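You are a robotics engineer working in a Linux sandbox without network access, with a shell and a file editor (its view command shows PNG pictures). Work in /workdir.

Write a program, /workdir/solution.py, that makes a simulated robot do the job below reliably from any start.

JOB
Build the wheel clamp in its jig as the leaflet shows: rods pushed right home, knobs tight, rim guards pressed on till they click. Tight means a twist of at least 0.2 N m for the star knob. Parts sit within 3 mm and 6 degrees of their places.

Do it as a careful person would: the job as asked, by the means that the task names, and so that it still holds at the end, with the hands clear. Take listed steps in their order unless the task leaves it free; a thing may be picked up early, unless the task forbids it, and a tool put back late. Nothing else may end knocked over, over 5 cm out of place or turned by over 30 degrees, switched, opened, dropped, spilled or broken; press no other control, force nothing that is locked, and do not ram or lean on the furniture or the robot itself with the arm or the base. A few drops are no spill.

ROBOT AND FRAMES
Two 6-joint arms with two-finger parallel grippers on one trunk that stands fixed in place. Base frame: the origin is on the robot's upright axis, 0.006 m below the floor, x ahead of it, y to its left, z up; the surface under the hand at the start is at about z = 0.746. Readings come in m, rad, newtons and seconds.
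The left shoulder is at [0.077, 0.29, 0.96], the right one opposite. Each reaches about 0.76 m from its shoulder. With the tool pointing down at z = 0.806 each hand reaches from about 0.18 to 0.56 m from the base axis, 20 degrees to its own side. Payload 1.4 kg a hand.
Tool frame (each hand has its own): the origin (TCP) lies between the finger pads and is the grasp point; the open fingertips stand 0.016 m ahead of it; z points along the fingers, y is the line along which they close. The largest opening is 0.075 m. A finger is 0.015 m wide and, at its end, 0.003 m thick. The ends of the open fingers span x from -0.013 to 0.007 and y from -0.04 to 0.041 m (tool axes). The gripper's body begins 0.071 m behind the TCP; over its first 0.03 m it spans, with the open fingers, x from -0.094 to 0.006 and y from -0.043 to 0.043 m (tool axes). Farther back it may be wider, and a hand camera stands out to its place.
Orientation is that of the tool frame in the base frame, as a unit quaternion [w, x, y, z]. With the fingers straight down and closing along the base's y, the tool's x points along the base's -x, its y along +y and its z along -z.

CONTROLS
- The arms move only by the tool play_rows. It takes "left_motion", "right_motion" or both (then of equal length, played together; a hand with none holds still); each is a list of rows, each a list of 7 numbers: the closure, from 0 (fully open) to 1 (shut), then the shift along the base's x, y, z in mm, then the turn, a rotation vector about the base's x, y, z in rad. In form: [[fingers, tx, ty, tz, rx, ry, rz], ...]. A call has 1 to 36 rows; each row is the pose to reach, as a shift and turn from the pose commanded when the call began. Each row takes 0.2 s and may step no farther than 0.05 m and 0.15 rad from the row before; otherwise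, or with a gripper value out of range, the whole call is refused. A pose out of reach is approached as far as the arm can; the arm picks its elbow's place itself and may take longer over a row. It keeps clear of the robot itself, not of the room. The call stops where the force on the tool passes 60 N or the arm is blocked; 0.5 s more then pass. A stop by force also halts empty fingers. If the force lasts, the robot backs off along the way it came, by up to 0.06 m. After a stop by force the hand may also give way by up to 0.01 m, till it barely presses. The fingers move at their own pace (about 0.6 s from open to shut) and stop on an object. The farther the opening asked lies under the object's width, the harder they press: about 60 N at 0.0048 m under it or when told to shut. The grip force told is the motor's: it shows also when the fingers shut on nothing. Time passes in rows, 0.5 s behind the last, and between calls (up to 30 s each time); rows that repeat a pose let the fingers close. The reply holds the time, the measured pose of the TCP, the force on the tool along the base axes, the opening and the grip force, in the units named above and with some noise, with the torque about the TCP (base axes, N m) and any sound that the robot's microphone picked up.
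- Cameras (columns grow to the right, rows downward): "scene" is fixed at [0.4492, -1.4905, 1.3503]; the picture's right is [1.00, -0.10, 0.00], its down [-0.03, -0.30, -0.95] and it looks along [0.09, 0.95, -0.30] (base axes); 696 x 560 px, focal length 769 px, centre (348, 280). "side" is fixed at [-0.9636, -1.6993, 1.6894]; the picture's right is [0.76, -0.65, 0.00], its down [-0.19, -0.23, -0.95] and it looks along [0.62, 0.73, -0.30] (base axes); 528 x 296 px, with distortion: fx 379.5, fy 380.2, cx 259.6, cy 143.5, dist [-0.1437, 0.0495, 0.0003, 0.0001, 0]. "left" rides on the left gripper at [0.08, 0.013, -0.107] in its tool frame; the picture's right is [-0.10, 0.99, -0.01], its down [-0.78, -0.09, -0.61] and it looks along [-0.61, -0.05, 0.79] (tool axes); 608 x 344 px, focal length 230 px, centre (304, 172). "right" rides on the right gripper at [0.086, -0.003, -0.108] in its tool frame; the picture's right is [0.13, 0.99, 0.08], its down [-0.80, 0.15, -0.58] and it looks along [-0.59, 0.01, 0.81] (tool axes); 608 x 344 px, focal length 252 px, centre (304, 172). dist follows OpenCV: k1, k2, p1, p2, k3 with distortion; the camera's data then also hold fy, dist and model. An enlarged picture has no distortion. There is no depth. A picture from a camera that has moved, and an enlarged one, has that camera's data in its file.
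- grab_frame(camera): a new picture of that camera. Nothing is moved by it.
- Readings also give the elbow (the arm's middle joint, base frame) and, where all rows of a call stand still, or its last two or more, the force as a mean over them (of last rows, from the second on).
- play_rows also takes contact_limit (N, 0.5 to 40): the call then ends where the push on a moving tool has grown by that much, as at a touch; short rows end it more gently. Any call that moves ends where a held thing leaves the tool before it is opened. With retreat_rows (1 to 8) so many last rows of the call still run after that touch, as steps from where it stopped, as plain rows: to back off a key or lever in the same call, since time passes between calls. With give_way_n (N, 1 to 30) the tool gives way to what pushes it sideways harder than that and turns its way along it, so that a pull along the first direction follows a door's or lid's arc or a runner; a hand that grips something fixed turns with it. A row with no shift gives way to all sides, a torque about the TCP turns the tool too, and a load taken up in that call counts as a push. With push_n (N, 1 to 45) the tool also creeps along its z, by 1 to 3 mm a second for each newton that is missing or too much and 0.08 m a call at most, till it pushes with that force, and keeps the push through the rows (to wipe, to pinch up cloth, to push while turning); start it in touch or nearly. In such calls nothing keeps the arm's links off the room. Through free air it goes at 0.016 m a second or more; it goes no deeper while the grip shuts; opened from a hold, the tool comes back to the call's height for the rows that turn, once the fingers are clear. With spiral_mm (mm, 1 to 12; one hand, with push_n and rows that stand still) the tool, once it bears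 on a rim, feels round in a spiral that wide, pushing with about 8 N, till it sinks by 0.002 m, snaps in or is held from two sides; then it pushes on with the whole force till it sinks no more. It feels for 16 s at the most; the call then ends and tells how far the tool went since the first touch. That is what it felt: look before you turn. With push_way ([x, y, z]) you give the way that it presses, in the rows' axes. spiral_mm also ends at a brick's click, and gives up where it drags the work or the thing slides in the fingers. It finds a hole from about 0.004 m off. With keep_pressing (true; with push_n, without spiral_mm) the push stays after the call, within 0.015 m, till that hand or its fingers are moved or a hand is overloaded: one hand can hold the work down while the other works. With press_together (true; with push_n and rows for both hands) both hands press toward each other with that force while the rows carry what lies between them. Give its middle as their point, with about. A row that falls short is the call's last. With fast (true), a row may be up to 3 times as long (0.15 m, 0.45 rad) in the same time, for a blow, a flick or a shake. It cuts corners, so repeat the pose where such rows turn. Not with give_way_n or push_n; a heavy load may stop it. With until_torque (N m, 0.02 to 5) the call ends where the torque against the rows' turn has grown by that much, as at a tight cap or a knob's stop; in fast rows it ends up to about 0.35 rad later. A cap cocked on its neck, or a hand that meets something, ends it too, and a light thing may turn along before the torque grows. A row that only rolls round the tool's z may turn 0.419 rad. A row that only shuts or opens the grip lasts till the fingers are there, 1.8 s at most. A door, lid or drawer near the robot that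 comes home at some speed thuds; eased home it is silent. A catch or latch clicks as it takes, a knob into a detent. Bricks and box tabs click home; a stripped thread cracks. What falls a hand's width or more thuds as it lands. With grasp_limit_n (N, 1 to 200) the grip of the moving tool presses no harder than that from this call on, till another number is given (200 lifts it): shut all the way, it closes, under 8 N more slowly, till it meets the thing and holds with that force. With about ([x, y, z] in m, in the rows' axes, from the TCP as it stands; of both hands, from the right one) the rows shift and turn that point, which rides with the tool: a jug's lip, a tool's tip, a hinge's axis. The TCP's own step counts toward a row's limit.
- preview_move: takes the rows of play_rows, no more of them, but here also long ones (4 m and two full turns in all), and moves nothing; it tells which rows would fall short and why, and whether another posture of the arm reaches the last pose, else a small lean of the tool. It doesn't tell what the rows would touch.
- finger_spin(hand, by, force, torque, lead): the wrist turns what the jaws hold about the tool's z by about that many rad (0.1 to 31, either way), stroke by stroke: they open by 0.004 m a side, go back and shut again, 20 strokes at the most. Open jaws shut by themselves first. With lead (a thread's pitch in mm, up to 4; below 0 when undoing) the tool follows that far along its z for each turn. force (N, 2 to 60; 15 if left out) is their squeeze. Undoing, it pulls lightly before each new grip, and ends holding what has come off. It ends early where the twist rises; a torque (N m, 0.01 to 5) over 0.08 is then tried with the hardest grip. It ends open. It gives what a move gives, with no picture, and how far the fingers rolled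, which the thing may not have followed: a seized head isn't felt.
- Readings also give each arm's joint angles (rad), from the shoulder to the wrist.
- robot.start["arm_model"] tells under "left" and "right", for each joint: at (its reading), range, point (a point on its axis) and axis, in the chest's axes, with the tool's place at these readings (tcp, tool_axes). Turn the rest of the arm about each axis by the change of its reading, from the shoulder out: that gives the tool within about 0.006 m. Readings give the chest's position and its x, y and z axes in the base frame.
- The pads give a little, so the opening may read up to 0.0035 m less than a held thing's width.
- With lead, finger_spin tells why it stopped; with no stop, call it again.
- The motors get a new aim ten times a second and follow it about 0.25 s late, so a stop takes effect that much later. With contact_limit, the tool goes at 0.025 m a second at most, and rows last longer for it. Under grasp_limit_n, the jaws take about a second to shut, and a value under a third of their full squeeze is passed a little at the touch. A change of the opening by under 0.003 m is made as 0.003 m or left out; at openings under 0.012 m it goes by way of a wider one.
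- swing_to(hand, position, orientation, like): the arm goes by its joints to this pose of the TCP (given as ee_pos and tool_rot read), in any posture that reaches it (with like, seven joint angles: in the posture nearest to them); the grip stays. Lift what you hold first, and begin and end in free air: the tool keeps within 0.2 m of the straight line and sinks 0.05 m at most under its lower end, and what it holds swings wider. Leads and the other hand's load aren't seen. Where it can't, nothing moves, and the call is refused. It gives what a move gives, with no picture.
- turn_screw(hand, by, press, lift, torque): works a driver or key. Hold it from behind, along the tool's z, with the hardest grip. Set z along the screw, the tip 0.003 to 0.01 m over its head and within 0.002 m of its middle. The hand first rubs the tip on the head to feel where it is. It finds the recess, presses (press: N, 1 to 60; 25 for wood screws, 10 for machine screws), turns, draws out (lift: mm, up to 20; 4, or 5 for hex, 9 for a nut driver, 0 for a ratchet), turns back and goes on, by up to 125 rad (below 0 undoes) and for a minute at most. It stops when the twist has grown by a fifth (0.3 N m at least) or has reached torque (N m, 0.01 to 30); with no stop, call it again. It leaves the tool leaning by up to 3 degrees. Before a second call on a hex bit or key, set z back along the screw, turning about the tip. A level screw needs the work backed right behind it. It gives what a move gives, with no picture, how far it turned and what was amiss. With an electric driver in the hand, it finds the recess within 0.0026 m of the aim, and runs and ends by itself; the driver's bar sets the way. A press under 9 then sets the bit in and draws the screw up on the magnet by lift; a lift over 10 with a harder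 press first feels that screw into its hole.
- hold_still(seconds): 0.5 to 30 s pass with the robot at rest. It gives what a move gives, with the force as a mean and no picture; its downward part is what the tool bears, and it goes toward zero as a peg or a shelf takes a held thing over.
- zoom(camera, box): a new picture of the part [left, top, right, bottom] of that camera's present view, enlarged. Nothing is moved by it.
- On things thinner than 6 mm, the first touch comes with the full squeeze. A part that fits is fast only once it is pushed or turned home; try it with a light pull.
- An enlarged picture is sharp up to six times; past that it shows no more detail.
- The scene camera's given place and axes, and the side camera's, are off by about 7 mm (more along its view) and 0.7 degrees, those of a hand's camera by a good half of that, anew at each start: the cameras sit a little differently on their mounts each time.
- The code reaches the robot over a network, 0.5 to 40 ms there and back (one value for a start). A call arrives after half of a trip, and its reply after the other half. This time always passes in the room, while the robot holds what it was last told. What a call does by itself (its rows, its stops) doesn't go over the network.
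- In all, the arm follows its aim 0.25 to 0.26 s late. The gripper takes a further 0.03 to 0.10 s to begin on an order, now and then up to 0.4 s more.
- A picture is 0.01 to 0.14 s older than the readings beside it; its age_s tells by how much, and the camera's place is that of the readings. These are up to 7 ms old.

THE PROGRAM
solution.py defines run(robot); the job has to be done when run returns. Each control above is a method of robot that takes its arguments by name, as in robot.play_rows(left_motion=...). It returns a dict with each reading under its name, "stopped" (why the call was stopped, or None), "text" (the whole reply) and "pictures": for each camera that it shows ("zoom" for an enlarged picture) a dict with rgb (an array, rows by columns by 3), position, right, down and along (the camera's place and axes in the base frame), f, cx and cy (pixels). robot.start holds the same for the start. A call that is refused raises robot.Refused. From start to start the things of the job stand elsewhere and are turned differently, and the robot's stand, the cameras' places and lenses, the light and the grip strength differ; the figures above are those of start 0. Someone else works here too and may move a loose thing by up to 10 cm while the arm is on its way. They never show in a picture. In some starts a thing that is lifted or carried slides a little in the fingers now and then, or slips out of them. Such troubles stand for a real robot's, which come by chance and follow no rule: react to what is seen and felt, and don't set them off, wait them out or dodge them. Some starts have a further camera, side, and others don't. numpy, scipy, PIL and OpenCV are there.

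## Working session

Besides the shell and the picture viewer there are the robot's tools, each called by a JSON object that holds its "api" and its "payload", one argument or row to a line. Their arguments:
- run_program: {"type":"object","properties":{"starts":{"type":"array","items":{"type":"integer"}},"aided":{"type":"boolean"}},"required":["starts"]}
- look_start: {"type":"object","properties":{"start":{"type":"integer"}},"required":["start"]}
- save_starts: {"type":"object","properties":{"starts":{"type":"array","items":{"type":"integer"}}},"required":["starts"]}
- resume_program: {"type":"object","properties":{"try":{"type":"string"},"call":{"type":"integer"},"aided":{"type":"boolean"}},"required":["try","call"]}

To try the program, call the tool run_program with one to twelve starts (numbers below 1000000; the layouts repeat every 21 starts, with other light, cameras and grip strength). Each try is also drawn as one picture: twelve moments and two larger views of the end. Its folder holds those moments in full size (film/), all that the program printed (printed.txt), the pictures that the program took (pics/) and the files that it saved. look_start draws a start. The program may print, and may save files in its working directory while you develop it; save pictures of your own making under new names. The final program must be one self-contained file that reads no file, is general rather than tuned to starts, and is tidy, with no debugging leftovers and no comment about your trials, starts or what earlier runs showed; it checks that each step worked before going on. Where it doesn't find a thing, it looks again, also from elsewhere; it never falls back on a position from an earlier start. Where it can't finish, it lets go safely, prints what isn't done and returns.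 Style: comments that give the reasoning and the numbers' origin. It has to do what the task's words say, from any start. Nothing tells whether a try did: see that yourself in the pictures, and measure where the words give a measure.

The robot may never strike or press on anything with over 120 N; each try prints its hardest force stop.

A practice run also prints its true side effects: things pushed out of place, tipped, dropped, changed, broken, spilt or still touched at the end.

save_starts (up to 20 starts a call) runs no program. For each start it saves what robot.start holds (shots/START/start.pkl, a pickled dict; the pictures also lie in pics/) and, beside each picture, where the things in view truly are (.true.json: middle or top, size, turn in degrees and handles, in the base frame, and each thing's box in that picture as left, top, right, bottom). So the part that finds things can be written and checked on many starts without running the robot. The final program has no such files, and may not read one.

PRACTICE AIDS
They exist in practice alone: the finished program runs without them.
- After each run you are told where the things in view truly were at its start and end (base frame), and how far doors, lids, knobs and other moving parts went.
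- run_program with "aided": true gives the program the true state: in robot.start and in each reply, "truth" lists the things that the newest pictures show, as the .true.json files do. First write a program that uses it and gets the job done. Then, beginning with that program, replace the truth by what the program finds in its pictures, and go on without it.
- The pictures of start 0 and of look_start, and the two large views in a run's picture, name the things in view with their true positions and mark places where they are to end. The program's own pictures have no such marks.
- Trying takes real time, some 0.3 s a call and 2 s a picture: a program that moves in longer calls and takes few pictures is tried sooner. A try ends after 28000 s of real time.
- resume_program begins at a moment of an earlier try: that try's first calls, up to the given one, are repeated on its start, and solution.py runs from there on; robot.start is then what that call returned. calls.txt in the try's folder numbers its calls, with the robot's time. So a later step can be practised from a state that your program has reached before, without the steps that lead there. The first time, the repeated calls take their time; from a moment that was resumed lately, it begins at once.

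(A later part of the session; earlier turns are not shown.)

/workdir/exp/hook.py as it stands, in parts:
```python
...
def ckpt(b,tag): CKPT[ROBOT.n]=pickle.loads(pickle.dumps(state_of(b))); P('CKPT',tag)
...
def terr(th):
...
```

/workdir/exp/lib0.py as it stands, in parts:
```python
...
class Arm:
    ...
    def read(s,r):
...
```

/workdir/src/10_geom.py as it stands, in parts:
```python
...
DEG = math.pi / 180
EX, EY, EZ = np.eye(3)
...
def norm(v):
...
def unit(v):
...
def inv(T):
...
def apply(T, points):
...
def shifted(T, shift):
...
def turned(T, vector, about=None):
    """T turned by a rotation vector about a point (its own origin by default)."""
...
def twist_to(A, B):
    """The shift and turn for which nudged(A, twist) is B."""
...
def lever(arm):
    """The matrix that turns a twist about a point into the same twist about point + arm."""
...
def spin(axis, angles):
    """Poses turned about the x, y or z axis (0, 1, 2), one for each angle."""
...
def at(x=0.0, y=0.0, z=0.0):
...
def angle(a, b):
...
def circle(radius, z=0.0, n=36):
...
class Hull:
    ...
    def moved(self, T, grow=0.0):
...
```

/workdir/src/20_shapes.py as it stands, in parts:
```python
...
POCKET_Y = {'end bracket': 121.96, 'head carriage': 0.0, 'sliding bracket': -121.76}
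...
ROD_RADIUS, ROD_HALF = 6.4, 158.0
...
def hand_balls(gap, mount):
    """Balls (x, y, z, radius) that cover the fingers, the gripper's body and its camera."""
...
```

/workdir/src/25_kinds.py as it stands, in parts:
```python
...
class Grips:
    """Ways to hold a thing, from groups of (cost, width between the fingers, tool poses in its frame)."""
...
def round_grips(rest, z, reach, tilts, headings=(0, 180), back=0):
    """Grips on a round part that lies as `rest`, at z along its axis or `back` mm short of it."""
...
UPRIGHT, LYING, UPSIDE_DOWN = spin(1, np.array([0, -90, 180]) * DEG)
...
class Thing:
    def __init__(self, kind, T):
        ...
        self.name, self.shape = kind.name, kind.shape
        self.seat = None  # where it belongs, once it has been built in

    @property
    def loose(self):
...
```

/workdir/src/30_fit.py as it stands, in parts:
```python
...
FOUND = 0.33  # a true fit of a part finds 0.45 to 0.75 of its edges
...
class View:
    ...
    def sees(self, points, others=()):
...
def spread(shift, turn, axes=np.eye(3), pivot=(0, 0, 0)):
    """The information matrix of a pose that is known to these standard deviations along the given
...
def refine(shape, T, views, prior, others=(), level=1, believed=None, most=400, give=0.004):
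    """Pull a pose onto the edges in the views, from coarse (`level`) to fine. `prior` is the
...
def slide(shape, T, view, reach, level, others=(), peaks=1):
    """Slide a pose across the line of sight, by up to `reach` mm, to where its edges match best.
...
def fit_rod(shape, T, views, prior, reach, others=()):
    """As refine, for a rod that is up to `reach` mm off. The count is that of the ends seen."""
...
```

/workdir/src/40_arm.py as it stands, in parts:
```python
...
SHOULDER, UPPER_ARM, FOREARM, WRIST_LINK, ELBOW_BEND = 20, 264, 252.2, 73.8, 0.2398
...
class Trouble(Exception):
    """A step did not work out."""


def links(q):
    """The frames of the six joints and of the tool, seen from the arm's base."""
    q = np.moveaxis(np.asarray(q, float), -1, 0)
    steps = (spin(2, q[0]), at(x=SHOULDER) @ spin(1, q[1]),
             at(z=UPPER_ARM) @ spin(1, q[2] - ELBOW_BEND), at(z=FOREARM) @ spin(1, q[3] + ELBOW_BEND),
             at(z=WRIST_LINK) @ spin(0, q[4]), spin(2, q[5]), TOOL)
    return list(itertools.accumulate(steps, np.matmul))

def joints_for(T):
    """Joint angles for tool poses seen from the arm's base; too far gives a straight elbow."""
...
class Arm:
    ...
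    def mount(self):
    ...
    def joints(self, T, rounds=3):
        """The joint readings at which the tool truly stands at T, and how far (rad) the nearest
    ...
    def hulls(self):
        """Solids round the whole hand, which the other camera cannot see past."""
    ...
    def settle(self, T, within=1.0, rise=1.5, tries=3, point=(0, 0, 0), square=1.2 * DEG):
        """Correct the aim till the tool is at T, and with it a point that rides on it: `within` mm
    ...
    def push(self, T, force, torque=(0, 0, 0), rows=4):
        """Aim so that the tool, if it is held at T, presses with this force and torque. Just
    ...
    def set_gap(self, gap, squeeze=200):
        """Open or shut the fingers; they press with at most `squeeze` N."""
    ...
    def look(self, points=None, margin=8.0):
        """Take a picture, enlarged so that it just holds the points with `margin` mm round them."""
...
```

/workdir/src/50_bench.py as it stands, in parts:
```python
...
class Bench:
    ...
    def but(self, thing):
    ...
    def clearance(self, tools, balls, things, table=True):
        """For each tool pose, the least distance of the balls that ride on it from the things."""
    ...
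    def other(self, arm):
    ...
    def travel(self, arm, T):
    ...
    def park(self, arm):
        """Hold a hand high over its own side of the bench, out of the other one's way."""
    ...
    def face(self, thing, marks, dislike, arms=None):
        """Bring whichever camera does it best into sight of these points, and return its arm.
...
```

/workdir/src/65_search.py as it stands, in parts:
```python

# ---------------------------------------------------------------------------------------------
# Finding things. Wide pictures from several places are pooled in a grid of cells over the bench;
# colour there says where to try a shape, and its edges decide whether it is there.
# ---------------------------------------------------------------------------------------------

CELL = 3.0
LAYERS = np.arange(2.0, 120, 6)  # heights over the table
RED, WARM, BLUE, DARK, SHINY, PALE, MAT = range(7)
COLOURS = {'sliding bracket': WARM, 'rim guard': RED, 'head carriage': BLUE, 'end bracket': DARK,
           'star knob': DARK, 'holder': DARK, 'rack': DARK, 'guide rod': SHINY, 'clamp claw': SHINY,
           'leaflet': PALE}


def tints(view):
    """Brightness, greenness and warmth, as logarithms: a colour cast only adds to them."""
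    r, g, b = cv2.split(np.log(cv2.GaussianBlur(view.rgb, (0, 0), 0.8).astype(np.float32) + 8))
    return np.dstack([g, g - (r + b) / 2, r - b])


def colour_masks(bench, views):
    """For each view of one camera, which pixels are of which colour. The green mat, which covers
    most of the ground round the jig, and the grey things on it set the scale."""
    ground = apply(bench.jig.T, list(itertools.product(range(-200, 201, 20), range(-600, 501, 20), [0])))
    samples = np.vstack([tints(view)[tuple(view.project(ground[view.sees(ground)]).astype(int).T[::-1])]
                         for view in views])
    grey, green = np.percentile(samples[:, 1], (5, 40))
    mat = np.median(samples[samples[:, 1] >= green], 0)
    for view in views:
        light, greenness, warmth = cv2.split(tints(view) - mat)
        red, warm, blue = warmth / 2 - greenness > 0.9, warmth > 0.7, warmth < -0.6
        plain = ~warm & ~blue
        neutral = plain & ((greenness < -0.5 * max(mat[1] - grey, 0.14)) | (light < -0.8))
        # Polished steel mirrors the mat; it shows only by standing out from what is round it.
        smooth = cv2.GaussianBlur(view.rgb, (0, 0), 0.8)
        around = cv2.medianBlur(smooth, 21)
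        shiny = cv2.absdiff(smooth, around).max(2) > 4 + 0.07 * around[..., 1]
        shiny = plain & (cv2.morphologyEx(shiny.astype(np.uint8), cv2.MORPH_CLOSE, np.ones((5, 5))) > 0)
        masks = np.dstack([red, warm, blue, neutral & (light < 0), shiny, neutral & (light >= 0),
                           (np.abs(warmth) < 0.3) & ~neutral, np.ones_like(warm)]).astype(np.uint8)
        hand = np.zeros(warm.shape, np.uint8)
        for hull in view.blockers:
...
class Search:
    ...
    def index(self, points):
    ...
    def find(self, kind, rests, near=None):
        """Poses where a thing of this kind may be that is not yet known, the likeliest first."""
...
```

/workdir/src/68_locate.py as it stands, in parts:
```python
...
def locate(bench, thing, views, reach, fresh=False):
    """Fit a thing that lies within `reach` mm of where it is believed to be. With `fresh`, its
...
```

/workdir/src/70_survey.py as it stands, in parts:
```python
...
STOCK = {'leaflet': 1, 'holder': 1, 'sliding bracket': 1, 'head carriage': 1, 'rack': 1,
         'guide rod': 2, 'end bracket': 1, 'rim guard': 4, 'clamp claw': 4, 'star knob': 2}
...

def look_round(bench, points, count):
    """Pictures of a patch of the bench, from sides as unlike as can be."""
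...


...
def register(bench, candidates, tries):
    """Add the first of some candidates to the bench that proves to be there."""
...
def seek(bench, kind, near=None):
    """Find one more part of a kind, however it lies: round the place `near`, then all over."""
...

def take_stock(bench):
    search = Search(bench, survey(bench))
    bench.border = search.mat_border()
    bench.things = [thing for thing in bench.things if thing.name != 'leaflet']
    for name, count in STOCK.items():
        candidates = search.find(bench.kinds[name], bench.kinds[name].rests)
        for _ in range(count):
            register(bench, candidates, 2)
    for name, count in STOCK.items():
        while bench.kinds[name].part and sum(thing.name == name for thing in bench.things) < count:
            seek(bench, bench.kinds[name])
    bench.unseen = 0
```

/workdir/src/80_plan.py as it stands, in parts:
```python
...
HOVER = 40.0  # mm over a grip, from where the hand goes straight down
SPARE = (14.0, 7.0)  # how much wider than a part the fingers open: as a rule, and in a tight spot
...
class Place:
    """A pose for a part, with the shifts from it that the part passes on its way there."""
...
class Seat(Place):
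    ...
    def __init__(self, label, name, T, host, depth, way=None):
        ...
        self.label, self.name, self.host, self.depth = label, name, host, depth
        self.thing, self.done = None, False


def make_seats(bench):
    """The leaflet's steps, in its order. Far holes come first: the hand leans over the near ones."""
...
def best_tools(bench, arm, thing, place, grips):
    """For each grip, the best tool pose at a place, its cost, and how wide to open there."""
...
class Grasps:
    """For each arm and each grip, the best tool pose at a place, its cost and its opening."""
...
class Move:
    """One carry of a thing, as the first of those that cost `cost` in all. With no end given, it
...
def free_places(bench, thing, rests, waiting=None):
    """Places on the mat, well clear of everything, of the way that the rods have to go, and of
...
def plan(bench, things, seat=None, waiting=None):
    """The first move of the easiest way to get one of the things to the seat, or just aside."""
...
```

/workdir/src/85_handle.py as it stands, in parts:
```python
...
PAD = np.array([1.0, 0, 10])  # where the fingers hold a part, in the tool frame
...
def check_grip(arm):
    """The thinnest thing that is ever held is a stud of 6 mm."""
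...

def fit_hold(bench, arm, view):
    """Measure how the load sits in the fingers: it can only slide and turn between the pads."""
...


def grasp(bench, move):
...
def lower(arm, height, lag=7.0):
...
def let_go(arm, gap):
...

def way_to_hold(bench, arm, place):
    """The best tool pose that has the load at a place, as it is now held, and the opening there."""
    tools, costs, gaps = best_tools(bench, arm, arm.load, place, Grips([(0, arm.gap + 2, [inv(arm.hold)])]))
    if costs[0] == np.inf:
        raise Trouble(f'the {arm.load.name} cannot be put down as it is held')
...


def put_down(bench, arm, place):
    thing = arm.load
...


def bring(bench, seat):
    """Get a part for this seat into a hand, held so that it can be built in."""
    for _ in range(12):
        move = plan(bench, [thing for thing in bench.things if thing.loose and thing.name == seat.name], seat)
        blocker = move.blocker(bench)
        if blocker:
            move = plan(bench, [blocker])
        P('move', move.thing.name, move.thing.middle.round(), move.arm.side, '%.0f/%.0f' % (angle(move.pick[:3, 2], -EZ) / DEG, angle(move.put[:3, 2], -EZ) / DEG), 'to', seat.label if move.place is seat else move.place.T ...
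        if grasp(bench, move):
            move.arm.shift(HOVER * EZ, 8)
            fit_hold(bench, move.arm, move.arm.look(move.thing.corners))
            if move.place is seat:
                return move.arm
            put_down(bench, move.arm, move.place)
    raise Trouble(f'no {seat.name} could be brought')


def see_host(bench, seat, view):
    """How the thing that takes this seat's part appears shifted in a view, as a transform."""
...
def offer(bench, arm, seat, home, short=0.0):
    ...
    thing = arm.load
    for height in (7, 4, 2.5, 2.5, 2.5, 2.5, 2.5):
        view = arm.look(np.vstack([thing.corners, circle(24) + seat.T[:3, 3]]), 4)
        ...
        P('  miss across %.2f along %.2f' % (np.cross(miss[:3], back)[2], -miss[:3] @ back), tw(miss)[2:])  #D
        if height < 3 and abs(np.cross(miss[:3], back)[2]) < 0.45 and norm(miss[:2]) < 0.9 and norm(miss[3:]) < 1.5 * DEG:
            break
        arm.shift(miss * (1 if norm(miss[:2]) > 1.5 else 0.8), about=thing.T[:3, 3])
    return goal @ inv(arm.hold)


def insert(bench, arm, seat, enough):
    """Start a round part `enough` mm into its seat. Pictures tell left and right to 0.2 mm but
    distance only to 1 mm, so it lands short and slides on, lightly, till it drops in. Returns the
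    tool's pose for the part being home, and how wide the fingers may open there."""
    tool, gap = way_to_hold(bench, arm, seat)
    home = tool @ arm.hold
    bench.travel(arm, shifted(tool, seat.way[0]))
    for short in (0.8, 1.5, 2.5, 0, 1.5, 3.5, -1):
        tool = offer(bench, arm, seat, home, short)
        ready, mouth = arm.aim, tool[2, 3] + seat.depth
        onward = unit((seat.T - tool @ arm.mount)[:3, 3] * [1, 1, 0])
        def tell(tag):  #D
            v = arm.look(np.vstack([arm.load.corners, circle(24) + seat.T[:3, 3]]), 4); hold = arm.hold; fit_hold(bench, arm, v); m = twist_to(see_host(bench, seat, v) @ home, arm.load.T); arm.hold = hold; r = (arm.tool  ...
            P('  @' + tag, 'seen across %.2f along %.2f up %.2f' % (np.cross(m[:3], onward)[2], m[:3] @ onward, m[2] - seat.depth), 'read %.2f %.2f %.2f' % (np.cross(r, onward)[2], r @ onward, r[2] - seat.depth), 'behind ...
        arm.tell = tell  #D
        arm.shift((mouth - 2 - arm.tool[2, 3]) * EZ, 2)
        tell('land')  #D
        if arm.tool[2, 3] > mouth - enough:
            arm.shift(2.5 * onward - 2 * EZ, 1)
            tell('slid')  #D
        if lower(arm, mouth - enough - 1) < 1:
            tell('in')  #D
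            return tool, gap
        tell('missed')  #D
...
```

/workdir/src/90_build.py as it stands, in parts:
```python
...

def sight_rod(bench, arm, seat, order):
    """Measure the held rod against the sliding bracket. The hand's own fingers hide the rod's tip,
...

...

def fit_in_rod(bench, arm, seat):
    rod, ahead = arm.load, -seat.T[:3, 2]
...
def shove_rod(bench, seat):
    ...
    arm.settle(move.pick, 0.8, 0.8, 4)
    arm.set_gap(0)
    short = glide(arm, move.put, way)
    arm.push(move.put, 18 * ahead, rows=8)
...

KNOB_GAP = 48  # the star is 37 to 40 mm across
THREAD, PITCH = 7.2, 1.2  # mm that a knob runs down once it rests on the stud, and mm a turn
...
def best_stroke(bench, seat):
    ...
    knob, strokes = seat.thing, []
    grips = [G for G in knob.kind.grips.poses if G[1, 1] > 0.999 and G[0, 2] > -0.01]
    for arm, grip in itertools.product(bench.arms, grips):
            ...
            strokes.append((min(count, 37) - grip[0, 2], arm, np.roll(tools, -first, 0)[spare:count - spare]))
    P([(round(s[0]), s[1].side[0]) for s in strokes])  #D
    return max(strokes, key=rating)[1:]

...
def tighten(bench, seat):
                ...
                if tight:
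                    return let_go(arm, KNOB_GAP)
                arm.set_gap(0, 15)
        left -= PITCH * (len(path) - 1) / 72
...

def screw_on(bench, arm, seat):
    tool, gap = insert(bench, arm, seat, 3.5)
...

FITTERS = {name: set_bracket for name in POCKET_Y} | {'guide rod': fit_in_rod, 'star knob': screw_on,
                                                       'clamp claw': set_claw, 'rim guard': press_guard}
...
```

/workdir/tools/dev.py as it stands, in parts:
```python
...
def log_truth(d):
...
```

```bash
cd /workdir && python3 - <<'E'
import sys; sys.path.insert(0,'tools')
from ed import *
func('85_','Lost','')
sub('40_','''    """A step did not work out."""
''','''    """A step did not work out."""


class Lost(Trouble):
    """A part has to be looked for anew."""

    def __init__(self, thing, why):
        super().__init__(f'a {thing.name} {why}')
        thing.lost = True
''')
sub('25_','''once it has been built in
''','''once it has been built in
        self.lost = False
''')
func('85_','fit_hold','''
def fit_hold(bench, arm, view, askew=False):
    """Measure how the load sits in the fingers. It can only slide and turn between the pads,
    unless it was taken askew."""
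    check_grip(arm)
    if arm.load.name == 'guide rod':
        return
    shape, tool = arm.load.shape, arm.tool
    believed, pad = tool @ arm.hold, apply(tool, PAD)
    others = bench.hulls(arm.load, pad)
    shift, turn = ((4, 4, 4), (20, 10, 20)) if askew else ((3, 0.3, 3), (0.7, 6, 0.7))
    prior = spread(shift, np.array(turn) * DEG, tool[:3, :3], pad - believed[:3, 3])
    trials = [a * tool[:3, 1] for a in range(-24, 25, 4)] + [a * EZ for a in range(-32, 33, 4) if askew]
    starts = [found for trial in trials for found in slide(shape, turned(believed, trial * DEG, pad), view, 10, 2, others)]
    starts = [believed] + [T for _, T in sorted(starts, key=rating)[-3:]]
    fit = max((refine(shape, T, [view], prior, others, 2, believed) for T in starts), key=lambda fit: fit.score)
    view.log['fits'].append((arm.load.name, fit.T))  #D
    P('  hold %.2f' % fit.score, fit.count, tw(lever(PAD - arm.hold[:3, 3]) @ twist_to(arm.hold, inv(tool) @ fit.T)), 'gap %.1f' % arm.gap)  #D
    if fit.score > FOUND:
        arm.hold = inv(tool) @ fit.T
    arm.load.T = tool @ arm.hold
''')
sub('85_',"""    arm.set_gap(0)
    arm.load, arm.hold = thing, inv(grip)""","""    arm.set_gap(0)
    arm.load, arm.hold, arm.clicked = thing, inv(grip), False""")
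func('85_','put_down','''
def carry(bench, arm, place, shift):
    """Take the load to a place but for `shift`, and see there whether it has slid. Returns the
    tool's pose for the load being at the place, and how wide the fingers may open there."""
    bench.travel(arm, shifted(way_to_hold(bench, arm, place)[0], shift))
    fit_hold(bench, arm, arm.look(arm.load.corners, 12))
    tool, gap = way_to_hold(bench, arm, place)
    if norm(twist_to(arm.tool, tool)[3:]) > 6 * DEG:
        bench.travel(arm, shifted(tool, shift))
    return tool, gap


def easiest_place(bench, arm, waiting=None):
    """Where the load is best laid as it is now held, so that it is easy to take again."""
    thing = arm.load
    costs = [(best_tools(bench, arm, thing, place, present_grip(arm))[1][0] + norm((place.T - thing.T)[:3, 3]) / 200, place)
             for place in free_places(bench, thing, thing.kind.rests, waiting)]
    costs = [(cost + Grasps(bench, thing, Place(place.T)).costs.min(), place)
             for cost, place in sorted(costs, key=rating)[:12]]
    if not costs:
        raise Trouble(f'there is no room to lay a {thing.name}')
    return min(costs, key=rating)[1]


def put_down(bench, arm, place):
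    thing = arm.load
    tool, gap = carry(bench, arm, place, 20 * EZ)
    arm.settle(shifted(tool, 4 * EZ), 0.8, 2, 3)
    lower(arm, tool[2, 3] - 3, 4.5)
    let_go(arm, gap)
    thing.T = place.T
    view = arm.look(thing.corners, 20)
    fit = locate(bench, thing, [view], 18, fresh=True)
    view.log['fits'].append((thing.name, fit.T))  #D
    P('  put %.2f' % fit.score, fit.T[:3, 3] - place.T[:3, 3], fit.T[:3, 2], terr(thing))  #D
    if fit.score < FOUND:
        raise Lost(thing, 'did not stay where it was put')
    thing.T = fit.T
''')
sub('85_','''def way_to_hold(bench, arm, place):''','''def present_grip(arm):
    """The pads give, so a part is about 2 mm wider than the opening reads."""
    return Grips([(0, arm.gap + 2, [inv(arm.hold)])])


def way_to_hold(bench, arm, place):''')
sub('85_',"place, Grips([(0, arm.gap + 2, [inv(arm.hold)])]))\n","place, present_grip(arm))\n")
func('85_','bring','''
def bring(bench, seat):
    """Get a part for this seat into a hand, held so that it can be built in."""
    for _ in range(12):
        move = wanted = plan(bench, [thing for thing in bench.things if thing.loose and thing.name == seat.name], seat)
        blocker = wanted.blocker(bench)
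        if blocker:
            move = plan(bench, [blocker], waiting=wanted)
        P('move', move.thing.name, move.thing.middle.round(), move.arm.side, '%.1f' % move.cost, '%.0f' % (angle(move.pick[:3, 2], -EZ) / DEG), *(('%.0f' % (angle(move.put[:3, 2], -EZ) / DEG), 'to', seat.label if move.place is seat else move.place.T[:3, 3].round()) if move.place else ['ROUGH']))  #D
        arm = move.arm
        if grasp(bench, move):
            arm.shift(HOVER * EZ, 8)
            fit_hold(bench, arm, arm.look(move.thing.corners, 12), askew=move.place is None)
            if move.place is seat:
                return arm
            put_down(bench, arm, move.place or easiest_place(bench, arm, blocker and wanted))
    raise Trouble(f'no {seat.name} could be brought')
''')
func('85_','insert','''
def insert(bench, arm, seat, enough):
    """Start a round part `enough` mm into its seat. Pictures tell left and right to 0.2 mm but
    distance only to 1 mm, so it lands short and slides on, lightly, till it drops in. Returns the
    tool's height for the part being home, and how wide the fingers may open there."""
    tool, gap = carry(bench, arm, seat, seat.way[0])
    home = tool @ arm.hold
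    for short in (1.2, 2, 3, 0.5, 2, 4, -1):
        tool = offer(bench, arm, seat, home, short)
        ready, mouth = arm.aim, shifted(tool @ arm.hold, seat.depth * EZ)[:3, 3]
        onward = unit((mouth - (tool @ arm.mount)[:3, 3]) * [1, 1, 0])
        for slide_on, sink in ((0, arm.load.T[2, 3] - mouth[2] + 2), (2, 2), (0.5, 2), (0, 2), (0, 2), (0, 2)):
            arm.shift(slide_on * onward - sink * EZ, 1.5)
            off = arm.load.T[:3, 3] - mouth
            P('  @ %.2f %.2f %.2f' % (np.cross(off, onward)[2], off @ onward, off[2]), 'behind %.1f' % (arm.reading - arm.aim)[2, 3], arm.force)  #D
            if norm(off[:2]) > 5:
                break
            if off[2] < -enough:
                return tool[2, 3], gap
        P('MISSED')  #D
        arm.shift(twist_to(arm.aim, shifted(ready, 8 * EZ)))
    raise Trouble(f'the {seat.label} does not go on')
''')
sub('85_',"arm.shift(miss * (1 if norm(miss[:2]) > 1.5 else 0.8), about=thing.T[:3, 3])","arm.shift(0.75 * miss, about=thing.T[:3, 3])")
sub('85_',"for height in (7, 4, 2.5, 2.5, 2.5, 2.5, 2.5):","for height in (6, 3, 2.5, 2.5, 2.5, 2.5, 2.5):")
sub('85_',"if height < 3 and abs(np.cross(miss[:3], back)[2]) < 0.45 and norm(miss[:2]) < 0.9 and norm(miss[3:]) < 1.5 * DEG:","""sideways = abs(np.cross(miss[:3], back)[2])
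        if height < 3 and sideways < 0.45 and norm(miss[:2]) < 1 and abs(miss[2]) < 3 and norm(miss[3:]) < 2 * DEG:""")

s=open('src/90_build.py').read()
i=s.index('def sight_rod'); j=s.index('def fit_in_rod'); k=s.index('KNOB_GAP = 48'); l=s.index('FITTERS =')
head='''

# ---------------------------------------------------------------------------------------------
# The steps. Each has two halves: one takes the part from the hand to its seat, and the other
# looks whether it is home and works on it till it is.
# ---------------------------------------------------------------------------------------------

HOME = 2.2  # mm that a part may seem off: the 3 allowed, less the error of a picture
# Guards click at some 10 N. At 25 N the fingers slide on them and the clamp tips in the jig.
GUARD_FORCES = range(6, 28, 3)


def release(arm, seat, gap):
    thing = arm.load
    thing.T, thing.seat, seat.thing = seat.T, seat, thing
    let_go(arm, gap)


def press_home(arm, seat, height):
    """Press the load down to where the tool has this height; a guard ever harder till it clicks."""
    arm.push(shifted(arm.tool, (height - arm.tool[2, 3]) * EZ), -6 * EZ, rows=6)
    for force in GUARD_FORCES:
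        P('   press', force - 3, arm.force, '%.1f' % (arm.tool[2, 3] - height), arm.clicked)  #D
        if seat.name != 'rim guard' or arm.clicked:
            break
        arm.push(arm.tool, -force * EZ, rows=2)
    seat.firm |= seat.name != 'rim guard' or arm.clicked
    # The arm's links bend under the push and spring back, so it is taken off in two steps.
    arm.push(arm.tool, -2 * EZ)
    arm.push(arm.tool, 0 * EZ, rows=1)


def set_bracket(bench, arm, seat):
    tool, gap = carry(bench, arm, seat, seat.way[0])
    home = tool @ arm.hold
    for _ in range(4):
        if lower(arm, offer(bench, arm, seat, home)[2, 3] - 1) < 3.5:
            return release(arm, seat, gap)
        P('MISSED')  #D
        arm.shift(20 * EZ)
    raise Trouble(f'the {seat.label} does not go into its pocket')


def set_upright(bench, arm, seat):
    height, gap = insert(bench, arm, seat, 4.5)
    press_home(arm, seat, height)
    release(arm, seat, gap)


def is_down(bench, seat, arm):
    """Whether a part is seen right down in its seat: by the arm that has just left it, if there
    is one, or else from other sides."""
    thing, sights, fits = seat.thing, [], []
    headings = range(0, 60, 12) if thing.name == 'star knob' else [0]
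    prior = spread((1, 1, 5), np.array([2, 2, 2 * len(headings)]) * DEG)
    for _ in range(3):
        arm = arm or bench.face(thing, thing.marks, lambda some: 4 * some[:, 2] + likeness(some, sights))
        view, arm = arm.look(np.vstack([thing.corners, circle(24) + seat.T[:3, 3] - 25 * EZ]), 12), None
        sights.append(unit(view.eye - thing.middle))
        seen = see_host(bench, seat, view)
        fit = max((refine(thing.shape, seen @ seat.T @ at(z=rise) @ spin(2, turn * DEG), [view], prior,
                          bench.hulls(thing, thing.middle), 2)
                   for rise in np.arange(0, seat.depth, 4) for turn in headings), key=lambda fit: fit.score)
        view.log['fits'].append((thing.name, fit.T))  #D
        P('seated %.2f' % fit.score, tw(twist_to(seen @ seat.T, fit.T)), terr(thing))  #D
        if fit.score > FOUND:
            if (fit.T - seen @ seat.T)[2, 3] < HOME and angle(fit.T[:3, 2], EZ) < 4 * DEG:
                return True
            fits.append((fit.score, inv(seen) @ fit.T))
    if not fits:
        raise Lost(thing, 'is not in its seat')
    thing.T = max(fits, key=rating)[1]
    return False


def finish_upright(bench, seat, arm):
    thing = seat.thing
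    for again in (True, True, False):
        # A guard that is down and has had three full pushes is on, even if no click was heard.
        if is_down(bench, seat, arm) and (seat.firm or seat.name != 'rim guard' or not again):
            return
        move = Move(bench, thing, Grasps(bench, thing, Place(thing.T)))
        P('AGAIN', move.cost)  #D
        if again and move.cost < np.inf and grasp(bench, move):
            arm = move.arm
            press_home(arm, seat, arm.tool[2, 3] + (seat.T - thing.T)[2, 3])
            release(arm, seat, move.gap)
    raise Lost(thing, 'sits wrongly')


'''
rod='''def line_up_rod(bench, arm, seat, home):
    """Hold the rod in line with its bores. Returns the tool's pose for the rod being home."""
    for attempt in range(3):
        sight_rod(bench, arm, seat, (-1) ** attempt)
        rod, tool = arm.load, home @ inv(arm.hold)
        miss = np.cross(apply(rod.T, rod.shape.bounds * EZ) - home[:3, 3], home[:3, 2])
        P('  miss', miss.ravel(), terr(rod))  #D
        tip = apply(inv(tool) @ seat.T, rod.shape.bounds[0] * EZ)
        arm.settle(shifted(tool, seat.way[0]), 1.0, 0.8, 8, tip, 0.6 * DEG)
        if np.abs(miss).max() < 4:
            break
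    bench.park(bench.other(arm))
    return tool


def set_rod(bench, arm, seat):
    rod, ahead, (outside, inside) = arm.load, -seat.T[:3, 2], seat.way
    tool, gap = carry(bench, arm, seat, outside - 20 * ahead)
    home = tool @ arm.hold
    arm.settle(shifted(tool, outside), 2, 2, square=0.6 * DEG)
    for _ in range(4):
        tool = line_up_rod(bench, arm, seat, home)
        short = glide(arm, shifted(tool, inside), inside - outside, 10)
        P('short %.1f' % short)  #D
        # A rod that butts against the carriage stays 22 mm short.
        if short < 12:
            release(arm, seat, gap)
            rod.T = shifted(seat.T, inside - short * ahead)
            return
        glide(arm, shifted(tool, outside), outside - inside + short * ahead)
    raise Trouble(f'the {seat.label} does not go into its bores')


def shove_rod(bench, seat):
    """Push a rod home by its tail, with the fingers leaning the way that it goes."""
    rod, ahead = seat.thing, -seat.T[:3, 2]
    way = (seat.T[:3, 3] - rod.middle) @ ahead * ahead
    tail = Grips([(8 + 8 * G[2, 2], 2 * ROD_RADIUS, [G])
                  for G in round_grips(LYING, ROD_HALF - 16, 6, range(-60, 61, 10)) if G[2, 2] < 0.01], bench.scale)
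    move = Move(bench, rod, Grasps(bench, rod, Place(seat.T, (-way, 0 * EZ)), tail))
    if move.cost == np.inf:
        raise Trouble(f'the {seat.label} cannot be taken by its tail')
    arm, move.place, move.pick, move.put = move.arm, Place(seat.T, (-way, 0 * EZ)), shifted(move.pick, -way), move.pick
    P('shove', arm.side, '%.1f' % move.cost, move.put[:3, 2], move.put[:3, 0], move.blocker(bench))  #D
    if make_room(bench, move):
        return
    bench.park(bench.other(arm))
    arm.opening = move.gap
    bench.travel(arm, shifted(move.pick, 25 * EZ))
    arm.settle(move.pick, 0.8, 0.8, 4)
    arm.set_gap(0)
    short = glide(arm, move.put, way)
    # Where it stops early, its tip has met a bore's edge; stirring the tail helps it in.
    for stir in circle(3, 0, 4) @ seat.T[:3, :3].T:
        if short > 15:
            P('STIR %.1f' % short)  #D
            arm.push(shifted(move.put, -short * ahead), 8 * ahead + stir)
    end = move.put if short <= 15 else arm.tool
    if short <= 15:
        arm.push(end, 18 * ahead, rows=8)
        seat.firm = True
    P('push', tw(twist_to(arm.tool, move.put)), arm.force)  #D
    arm.push(end, 3 * ahead)
    rod.T = shifted(seat.T, min((arm.tool - move.put)[:3, 3] @ ahead, 0) * ahead)
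    let_go(arm, move.gap)


def rod_short(bench, seat):
    """By how many mm a rod's tail, seen from above, is short of home."""
    rod, ahead = seat.thing, -seat.T[:3, 2]
    marks = apply(rod.T, (rod.shape.bounds[1, 2] - np.arange(-10, 35, 10))[:, None] * EZ)
    arm = bench.face(rod, marks, lambda sights: 5 * np.abs(sights @ ahead) - 2 * sights[:, 2])
    view = arm.look(np.vstack([marks, seat.host.thing.corners]), 15)
    view.T = inv(see_host(bench, seat, view)) @ view.T
    fit = fit_rod(rod.shape, rod.T, [view], spread((0.5, 0.5, 10), 0.2 * DEG, rod.T[:3, :3]), 10, bench.hulls(rod))
    view.log['T'] = view.T; view.log['fits'] = [(seat.host.name, seat.host.T), (rod.name, fit.T)]  #D
    P('rod short %.1f seen %.1f score %.2f' % ((seat.T - rod.T)[:3, 3] @ ahead, (seat.T - fit.T)[:3, 3] @ ahead, fit.score), fit.count)  #D
    return (seat.T - fit.T)[:3, 3] @ ahead


def finish_rod(bench, seat, _):
    for _ in range(7):
        if seat.firm:
            short = rod_short(bench, seat)
            seat.thing.T = seat.T @ at(z=short)
            if short < HOME + 1:
                return
        shove_rod(bench, seat)
    raise Trouble(f'the {seat.label} does not go home')


'''
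tail='''def finish_knob(bench, seat, arm):
    if not seat.firm:
        arm = tighten(bench, seat)
    seat.firm = is_down(bench, seat, arm)
    if not seat.firm:
        raise Trouble(f'the {seat.label} binds short of its seat')


STEPS = {'guide rod': (set_rod, finish_rod), 'star knob': (set_knob, finish_knob),
         'clamp claw': (set_upright, finish_upright), 'rim guard': (set_upright, finish_upright),
         **dict.fromkeys(POCKET_Y, (set_bracket, finish_upright))}
'''
open('src/90_build.py','w').write(head+s[i:j]+rod+s[k:l]+tail)
func('90_','screw_on','''
def set_knob(bench, arm, seat):
    height, gap = insert(bench, arm, seat, 3.5)
    lower(arm, height + THREAD - 1, 5)
    release(arm, seat, gap)
''')
sub('90_',"                    return let_go(arm, KNOB_GAP)","                    let_go(arm, KNOB_GAP)\n                    return arm")
sub('90_',"    P([(round(s[0]), s[1].side[0]) for s in strokes])  #D\n","")
sub('90_',"if G[1, 1] > 0.999 and G[0, 2] > -0.01]","if G[1, 1] > 0.999 and G[0, 2] > -0.01 and G[2, 2] < 0]")
func('85_','bring','''
def perform(bench, move, waiting=None):
    """Carry out a move. True if it leaves the part in the hand, ready for its seat."""
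    arm = move.arm
    P('move', move.thing.name, move.thing.middle.round(), arm.side, '%.1f' % move.cost, '%.0f' % (angle(move.pick[:3, 2], -EZ) / DEG), *(('%.0f' % (angle(move.put[:3, 2], -EZ) / DEG), 'to', getattr(move.place, 'label', move.place.T[:3, 3].round())) if move.place else ['ROUGH']))  #D
    if not grasp(bench, move):
        return False
    arm.shift(HOVER * EZ, 8)
    fit_hold(bench, arm, arm.look(move.thing.corners, 12), askew=move.place is None)
    if not isinstance(move.place, Seat):
        put_down(bench, arm, move.place or easiest_place(bench, arm, waiting))
    return arm.load is not None


def make_room(bench, move):
    """Lay aside a part that stands in the way of a move. False if there is none."""
    blocker = move.blocker(bench)
    if blocker:
        perform(bench, plan(bench, [blocker], waiting=move), move)
    return blocker is not None


def bring(bench, seat):
    """Get a part for this seat into a hand, held so that it can be built in."""
    for _ in range(12):
        move = plan(bench, [thing for thing in bench.things if thing.loose and thing.name == seat.name], seat)
        if not make_room(bench, move) and perform(bench, move):
            return move.arm
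    raise Trouble(f'no {seat.name} could be brought')
''')
func('70_','look_round','''
def likeness(sights, used):
    """A cost for lines of sight that are within 40 degrees of those used before."""
    return sum(6 * np.maximum(0.7 - np.linalg.norm(sights - sight, axis=1), 0) for sight in used)


def look_round(bench, points, count):
    """Pictures of a patch of the bench, from sides as unlike as can be."""
    views, middle = [], points.mean(0)
    for _ in range(count):
        used = [unit(view.eye - middle) for view in views]
        arm = bench.face(None, middle[None] + 40 * EZ, lambda sights: likeness(sights, used) - 2 * sights[:, 2])
        views.append(arm.look(points, 30))
    return views
''')
sub('80_',"self.thing, self.done = None, False","self.thing, self.firm, self.done = None, False, False  # firm: pushed or turned to its stop")
open('src/95_run.py','w').write('''

# ---------------------------------------------------------------------------------------------
# The job as a whole, and getting back on track after a slip or a part that someone has moved.
# ---------------------------------------------------------------------------------------------

def free_hands(bench):
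    """Take off all force, lift the hands, and lay down whatever they still hold."""
    for arm in bench.arms:
        if arm.lag > 7:
            arm.push(arm.tool, 0 * EZ)
        if arm.load and arm.load.loose:
            arm.set_gap(0)
            arm.shift(HOVER / 2 * EZ)
            fit_hold(bench, arm, arm.look(arm.load.corners, 20))
            put_down(bench, arm, easiest_place(bench, arm))
        elif arm.tool[2, 3] < bench.table + 130:
            let_go(arm, max(arm.gap + SPARE[0], arm.opening) if arm.opening == 0 else arm.opening)


def find_lost(bench):
    for thing in [thing for thing in bench.things if thing.lost]:
        bench.things.remove(thing)
        if thing.seat:
            thing.seat.thing, thing.seat.firm = None, False
        seek(bench, thing.kind, thing.middle)
    restock(bench)


def build_in(bench, seat):
    place, finish = STEPS[seat.name]
    arm = None
    find_lost(bench)
    if seat.thing is None:
        arm = bring(bench, seat)
        place(bench, arm, seat)
    finish(bench, seat, arm)
    seat.done = True
    ckpt(bench, seat.label)  #D


def persist(tries, step, bench, *arguments):
    """Do a step; if anything at all goes wrong in it, free the hands and begin it again."""
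    for attempt in range(tries):
        try:
            if attempt:
                free_hands(bench)
            return step(bench, *arguments)
        except Exception as trouble:
            P('TROUBLE', trouble if isinstance(trouble, Trouble) else traceback.format_exc()); ckpt(bench, 'trouble')  #D
            if attempt == tries - 1:
                raise
            print(f'Trying again: {trouble}')


def run(robot):
    bench = Bench(robot)
    try:
        persist(3, calibrate, bench)
        persist(3, take_stock, bench)
        bench.seats = make_seats(bench)
        ckpt(bench, 'stock')  #D
        for seat in bench.seats:
            persist(6, build_in, bench, seat)
        print('The clamp is built.')
    except Exception as trouble:
        left = [seat.label for seat in bench.seats if not seat.done] or ['the whole clamp']
        print(f'Stopped: {trouble}. Not done: {", ".join(left)}.')
        with contextlib.suppress(Exception):
            free_hands(bench)
    for arm in bench.arms:
        with contextlib.suppress(Trouble, robot.Refused):
            bench.park(arm)
''')
sub('70_','''def take_stock(bench):
''','''def restock(bench):
    for name, count in STOCK.items():
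        while bench.kinds[name].part and sum(thing.name == name for thing in bench.things) < count:
            seek(bench, bench.kinds[name])
    bench.unseen = 0


def take_stock(bench):
''')
sub('70_','''            register(bench, candidates, 2)
    for name, count in STOCK.items():
        while bench.kinds[name].part and sum(thing.name == name for thing in bench.things) < count:
            seek(bench, bench.kinds[name])
    bench.unseen = 0''','''            register(bench, candidates, 2)
    restock(bench)''')
sub('70_',"if thing.name != 'leaflet']","if thing.name not in STOCK]")
sub('70_',"""        candidates = search.find(bench.kinds[name], bench.kinds[name].rests)
""","""        # Claws and knobs are laid out upright as a rule; fallen ones are sought if some are missing.
        kind = bench.kinds[name]
        candidates = search.find(kind, kind.rests if name == 'rim guard' else kind.rests[:1])
""")
E
(python3 tools/dry.py 0 1 2 3 4 5 6 7 8 9 > /tmp/d1 2>&1 & python3 tools/dry.py 10 11 12 13 14 15 16 17 18 19 > /tmp/d2 2>&1; wait); cat /tmp/d1 /tmp/d2 | sed -E 's/[a-z]+:\[[0-9]\][lr][0-9]+\/[0-9]+ //g' | cut -c1-420
```

```text
0 25s {l32}{r29}l25/25 uard:[13]r40/50 uard:[20]r27/65 uard:[11]r5/5 r45/45 
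1 7s cket:[12]l45/45 l15/15 rod:[4](claw r0/0)(claw r0/0)r28/20 l20/20 {l32}knob:FAIL l0/0 uard:[12]r40/30 l40/40 uard:[14]r22/50 l5/5 
2 6s cket:[18](claw l20/20)l48/ROUGH6 l5/5 rod:[4](claw r0/0)r22/14 {l37}{r29}l0/0 uard:[10]r35/35 uard:[12]r35/35 r5/5 
3 11s l10/10 rod:[16]( rod l0/0)(claw r10/10)r0/10 rod:[0]l0/ROUGH0 l0/ROUGH0 l0/ROUGH0 l0/ROUGH0 l0/ROUGH0 l0/ROUGH0 l0/ROUGH0 l0/ROUGH0 LOOP {l31}knob:[21](claw r40/40)r40/40 {r34}uard:[10]r40/30 l5/5 uard:[18]l25/65 
4 47s rod:[3](claw r20/20)r0/10 rod:[3](claw r0/0)r0/0 {l30}{r32}uard:[17]r56/35 uard:[11]r10/10 l50/40 uard:[12]r35/5 r50/40 
5 5s l5/5 rod:[4](claw r25/25)r10/22 {l38}{l31}l0/0 uard:[12]r40/30 l35/35 uard:[15]l22/50 l0/0 
6 25s cket:[12]l55/ROUGH12 l45/45 knob:[10]r30/30 l30/30 {l25}knob:[10]r59/ROUGH10 r23/40 {r22}claw:[12]r55/55 l15/15 claw:[13]r58/58 r25/25 uard:[16]r20/50 l45/45 uard:[22]r27/65 uard:[10]r40/30 l15/15 uard:[11]r0/0 r45/45 
7 28s r35/35 rod:[3](claw r0/0)r0/0 {r36}{r37}claw:[14]r58/58 r0/0 uard:[10]r0/0 r50/40 
8 54s cket:[12]l40/40 rod:[3](claw r0/0)r10/0 {l38}{r38}uard:[11]l41/50 uard:[13]r0/0 r50/40 uard:[13]r15/55 l0/0 uard:[15]r35/35 l45/45 
9 24s cket:[13]l25/25 l20/20 l10/10 cket:[3]l48/ROUGH3 l45/45 rod:[6](claw r0/0)r0/0 {l30}{r37}uard:[10]l46/45 uard:[10]r45/45 uard:[11]r32/45 l0/0 uard:[12]r0/0 r45/45 
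10 102s rod:[6](claw r5/5)r0/10 rod:[5](claw r0/0)r0/0 {r38}{r37}uard:[11]r0/0 l45/45 uard:[16]r35/45 r30/40 r10/10 uard:[12]r22/10 l50/40 uard:[14]r35/35 l45/45 
11 23s cket:[5]l48/ROUGH5 l25/25 cket:[14]l50/50 r40/40 rod:[4](claw r5/5)r0/0 {r29}{r37}uard:[15]r55/55 uard:[13]r20/50 r30/30 uard:[12]r27/45 l5/5 uard:[15]r45/27 r45/45 
12 33s rod:[17](claw r0/0)(claw r0/0)r20/0 rod:[5](claw r0/0)r0/0 {l38}knob:[10]r50/42 r0/0 {r37}uard:[10]r30/40 l10/10 uard:[15]l30/60 uard:[12]r5/5 r50/40 
13 58s rod:[6](claw r0/0)r10/10 {l37}{r37}uard:[13]r35/55 uard:[11]r5/5 l45/45 uard:[11]r5/5 l45/45 
14 26s rod:[4](claw r5/5)r0/0 rod:[4](claw r5/5)r0/0 {r37}{r37}uard:[11]r30/40 l15/15 uard:[11]r40/50 uard:[13]r40/50 uard:[11]r0/0 l45/45 
15 21s l15/15 cket:[4]l48/ROUGH4 l0/0 r30/30 rod:[3](claw r0/0)r0/0 {l27}{r33}claw:[13]l55/55 r0/0 uard:[13]r40/30 l35/35 uard:[14]r30/60 uard:[22]r25/65 uard:[11]r5/5 r45/45 
16 6s r30/30 rod:[4](claw r5/5)r0/0 {r37}knob:[14]r53/45 r0/0 {r37}uard:[14]r35/35 l30/30 uard:[1]r20/ROUGH1 r20/20 uard:[3]r10/ROUGH3 r45/45 
17 6s l10/10 rod:[4](claw r0/0)r10/10 {r32}{r37}l30/30 uard:[11]r35/35 l5/5 uard:[14]r41/50 
Traceback (most recent call last):
  File "/workdir/tools/dry.py", line 14, in <module>
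    m=plan(b,[t for t in b.things if t.loose and t.name==seat.name],seat); c=m.cost
  File "/workdir/src/80_plan.py", line 199, in plan
    thing, kind = min(things, key=lambda thing: starts[thing].costs.min()), things[0].kind
                  ~~~^^^^^^^^^^^^^^^^^^^^^^^^^^^^^^^^^^^^^^^^^^^^^^^^^^^^^
ValueError: min() iterable argument is empty
```

```bash
cd /workdir && python3 - <<'E'
import sys; sys.path.insert(0,'/workdir/tools')
from dev import *
b=state(1); b.unseen=0
k=max((t for t in b.things if t.name=='star knob'),key=lambda t:t.middle[0]); print(k.middle,b.table,b.scale)
g=k.kind.rough
for arm in b.arms:
    tools=((k.T@k.kind.twins)[:,None]@g.poses).reshape(-1,4,4)
    q,s=arm.joints(tools); tq=joints_for(inv(arm.base)@tools)
    print(arm.side,norm((k.middle-arm.base[:3,3])[:2]),arm.mount[:3,3],arm.errors[:6]/DEG,arm.errors[12:15])
    for i in np.argsort(-s)[:4]:
        balls=hand_balls(45,arm.mount)
        print(' ',g.costs[i%len(g.costs)],round(angle(tools[i,:3,2],-EZ)/DEG),s[i].round(3),q[i],tq[i,2]-ELBOW_BEND,arm.joints(shifted(tools[i],40*EZ))[1].round(3),b.clearance(tools[i:i+1],balls,b.but(k)))
b=state(3); b.unseen=0
for t in b.things: print(t.name,t.middle.round(),t.T[:3,2] if t.name=='guide rod' else '',Grasps(b,t,Place(t.T)).costs.min(1) if t.name=='guide rod' else '')
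E
```

```text
[730.92   2.39 747.19] 731.7233812461528 1.0742418626848078
right 735.9188841963206 [  84.28   -6.01 -103.24] [ 0.32  0.11  0.38 -2.38  3.59 -2.23] [-7.64  6.52  2.75]
  7.0 59 0.013 [ 0.41  1.55  0.4   0.18 -0.05  0.05] 0.3121439850759604 0.038 [-4.04]
  5.5 59 -0.082 [ 0.42  1.59  0.31  0.23 -0.05  0.05] 0.2177761711286399 -0.048 [-4.04]
  4.0 59 -0.15 [0.47 1.56 0.37 0.23 0.22 0.22] 0.0 -0.15 [-4.04]
  4.0 53 -0.15 [0.46 1.52 0.37 0.37 0.19 0.24] 0.0 -0.15 [13.12]
left 733.9716253598334 [  83.76   12.84 -103.33] [-0.27  0.32  0.58 -1.78 -0.21 -4.83] [2.73 1.46 5.05]
  7.0 59 0.192 [-0.42  1.46  0.58  0.08 -0.04  0.05] 0.35438753212753316 0.213 [-12.48]
  5.5 59 0.113 [-0.42  1.5   0.5   0.12 -0.04  0.05] 0.27491685641224195 0.139 [-13.38]
  7.0 59 0.074 [-0.36  1.52  0.46  0.16  0.24  0.22] 0.22594519472834562 0.102 [-9.23]
  4.0 59 -0.001 [-0.42  1.55  0.39  0.18 -0.04  0.05] 0.16021953989499826 0.04 [-14.27]
jig [535.  49. 771.]  
stand [  0.   0. 766.]  
leaflet [801. -44. 883.]  
holder [ 350. -312.  766.]  
sliding bracket [599. 256. 773.]  
head carriage [436. 345. 773.]  
rack [367.  54. 760.]  
guide rod [309.  53. 758.] [-0.08 -1.    0.  ] [12.13 12.13]
guide rod [320.  55. 758.] [-0.07 -1.    0.  ] [12.13 12.13]
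end bracket [613. 430. 766.]  
rim guard [ 429. -503.  760.]  
rim guard [ 307. -148.  760.]  
rim guard [ 326. -292.  775.]  
rim guard [ 306. -388.  775.]  
clamp claw [ 472. -203.  783.]  
clamp claw [ 489. -426.  783.]  
clamp claw [ 587. -264.  783.]  
clamp claw [ 651. -121.  783.]  
star knob [ 475. -259.  766.]  
star knob [666. -63. 766.]  
```

```bash
cd /workdir && python3 - <<'E'
import sys; sys.path.insert(0,'/workdir/tools')
from dev import *
ims=[]
for s in range(20):
    b=state(s); R=[t for t in b.things if t.name=='guide rod']
    line=lambda t:apply(t.T,np.linspace(-158,158,9)[:,None]*EZ*b.scale)
    d=np.linalg.norm(np.cross(line(R[0])-R[1].middle,R[1].T[:3,2]),axis=1)-12.8*b.scale
    tr=[(t['centre'],t['tilt']) for t in log_truth(rundir('S',s)) if t['name']=='guide rod']
    c=[Grasps(b,t,Place(t.T)).costs.min().round(1) for t in R] if not setattr(b,'unseen',0) else 0
    if d.min()<20 or max(c)>1.5 or any(t[1]!=90 for t in tr):
        print(s,d.round(),np.array(c),tr)
        V=load_views(rundir('S',s)); g=(R[0].middle+R[1].middle)/2
        V=[v for v in V if v.sees(np.vstack([line(R[0]),line(R[1])])).mean()>0.9]; V.sort(key=lambda v:-v.f/norm(v.eye-g))
        if V: ims.append((s,V[0].rgb))
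mont([i for _,i in ims],2,labels=[s for s,_ in ims])
E
```

```text
3 [-4. -4. -3. -3. -2. -2. -1. -1. -0.] [12.1 12.1] [([0.316, 0.05, 0.756], 90), ([0.402, 0.046, 0.765], 87)]
8 [57. 54. 50. 47. 44. 41. 37. 34. 31.] [0. 0.] [([0.3, 0.119, 0.759], 90), ([0.36, 0.113, 0.754], 87)]
10 [-13. -13. -13. -13. -13. -13. -13. -13. -13.] [1.7 1.7] [([0.259, 0.016, 0.759], 90), ([0.347, -0.029, 0.746], 90)]
11 [ -8.  -9.  -9. -10. -11. -11. -12. -13. -13.] [2.1 2. ] [([0.351, -0.042, 0.748], 90), ([0.428, -0.056, 0.762], 90)]
12 [0. 0. 0. 0. 0. 0. 0. 0. 0.] [ 1.4 13.3] [([0.26, 0.036, 0.751], 90), ([0.308, 0.041, 0.751], 90)]
13 [111. 107. 103.  99.  95.  92.  88.  84.  80.] [2.  0.4] [([0.213, 0.057, 0.748], 90), ([0.327, -0.015, 0.748], 90)]
15 [25. 24. 23. 22. 21. 20. 19. 18. 17.] [1.1 0.8] [([0.46, -0.003, 0.752], 90), ([0.417, -0.001, 0.765], 90)]
```

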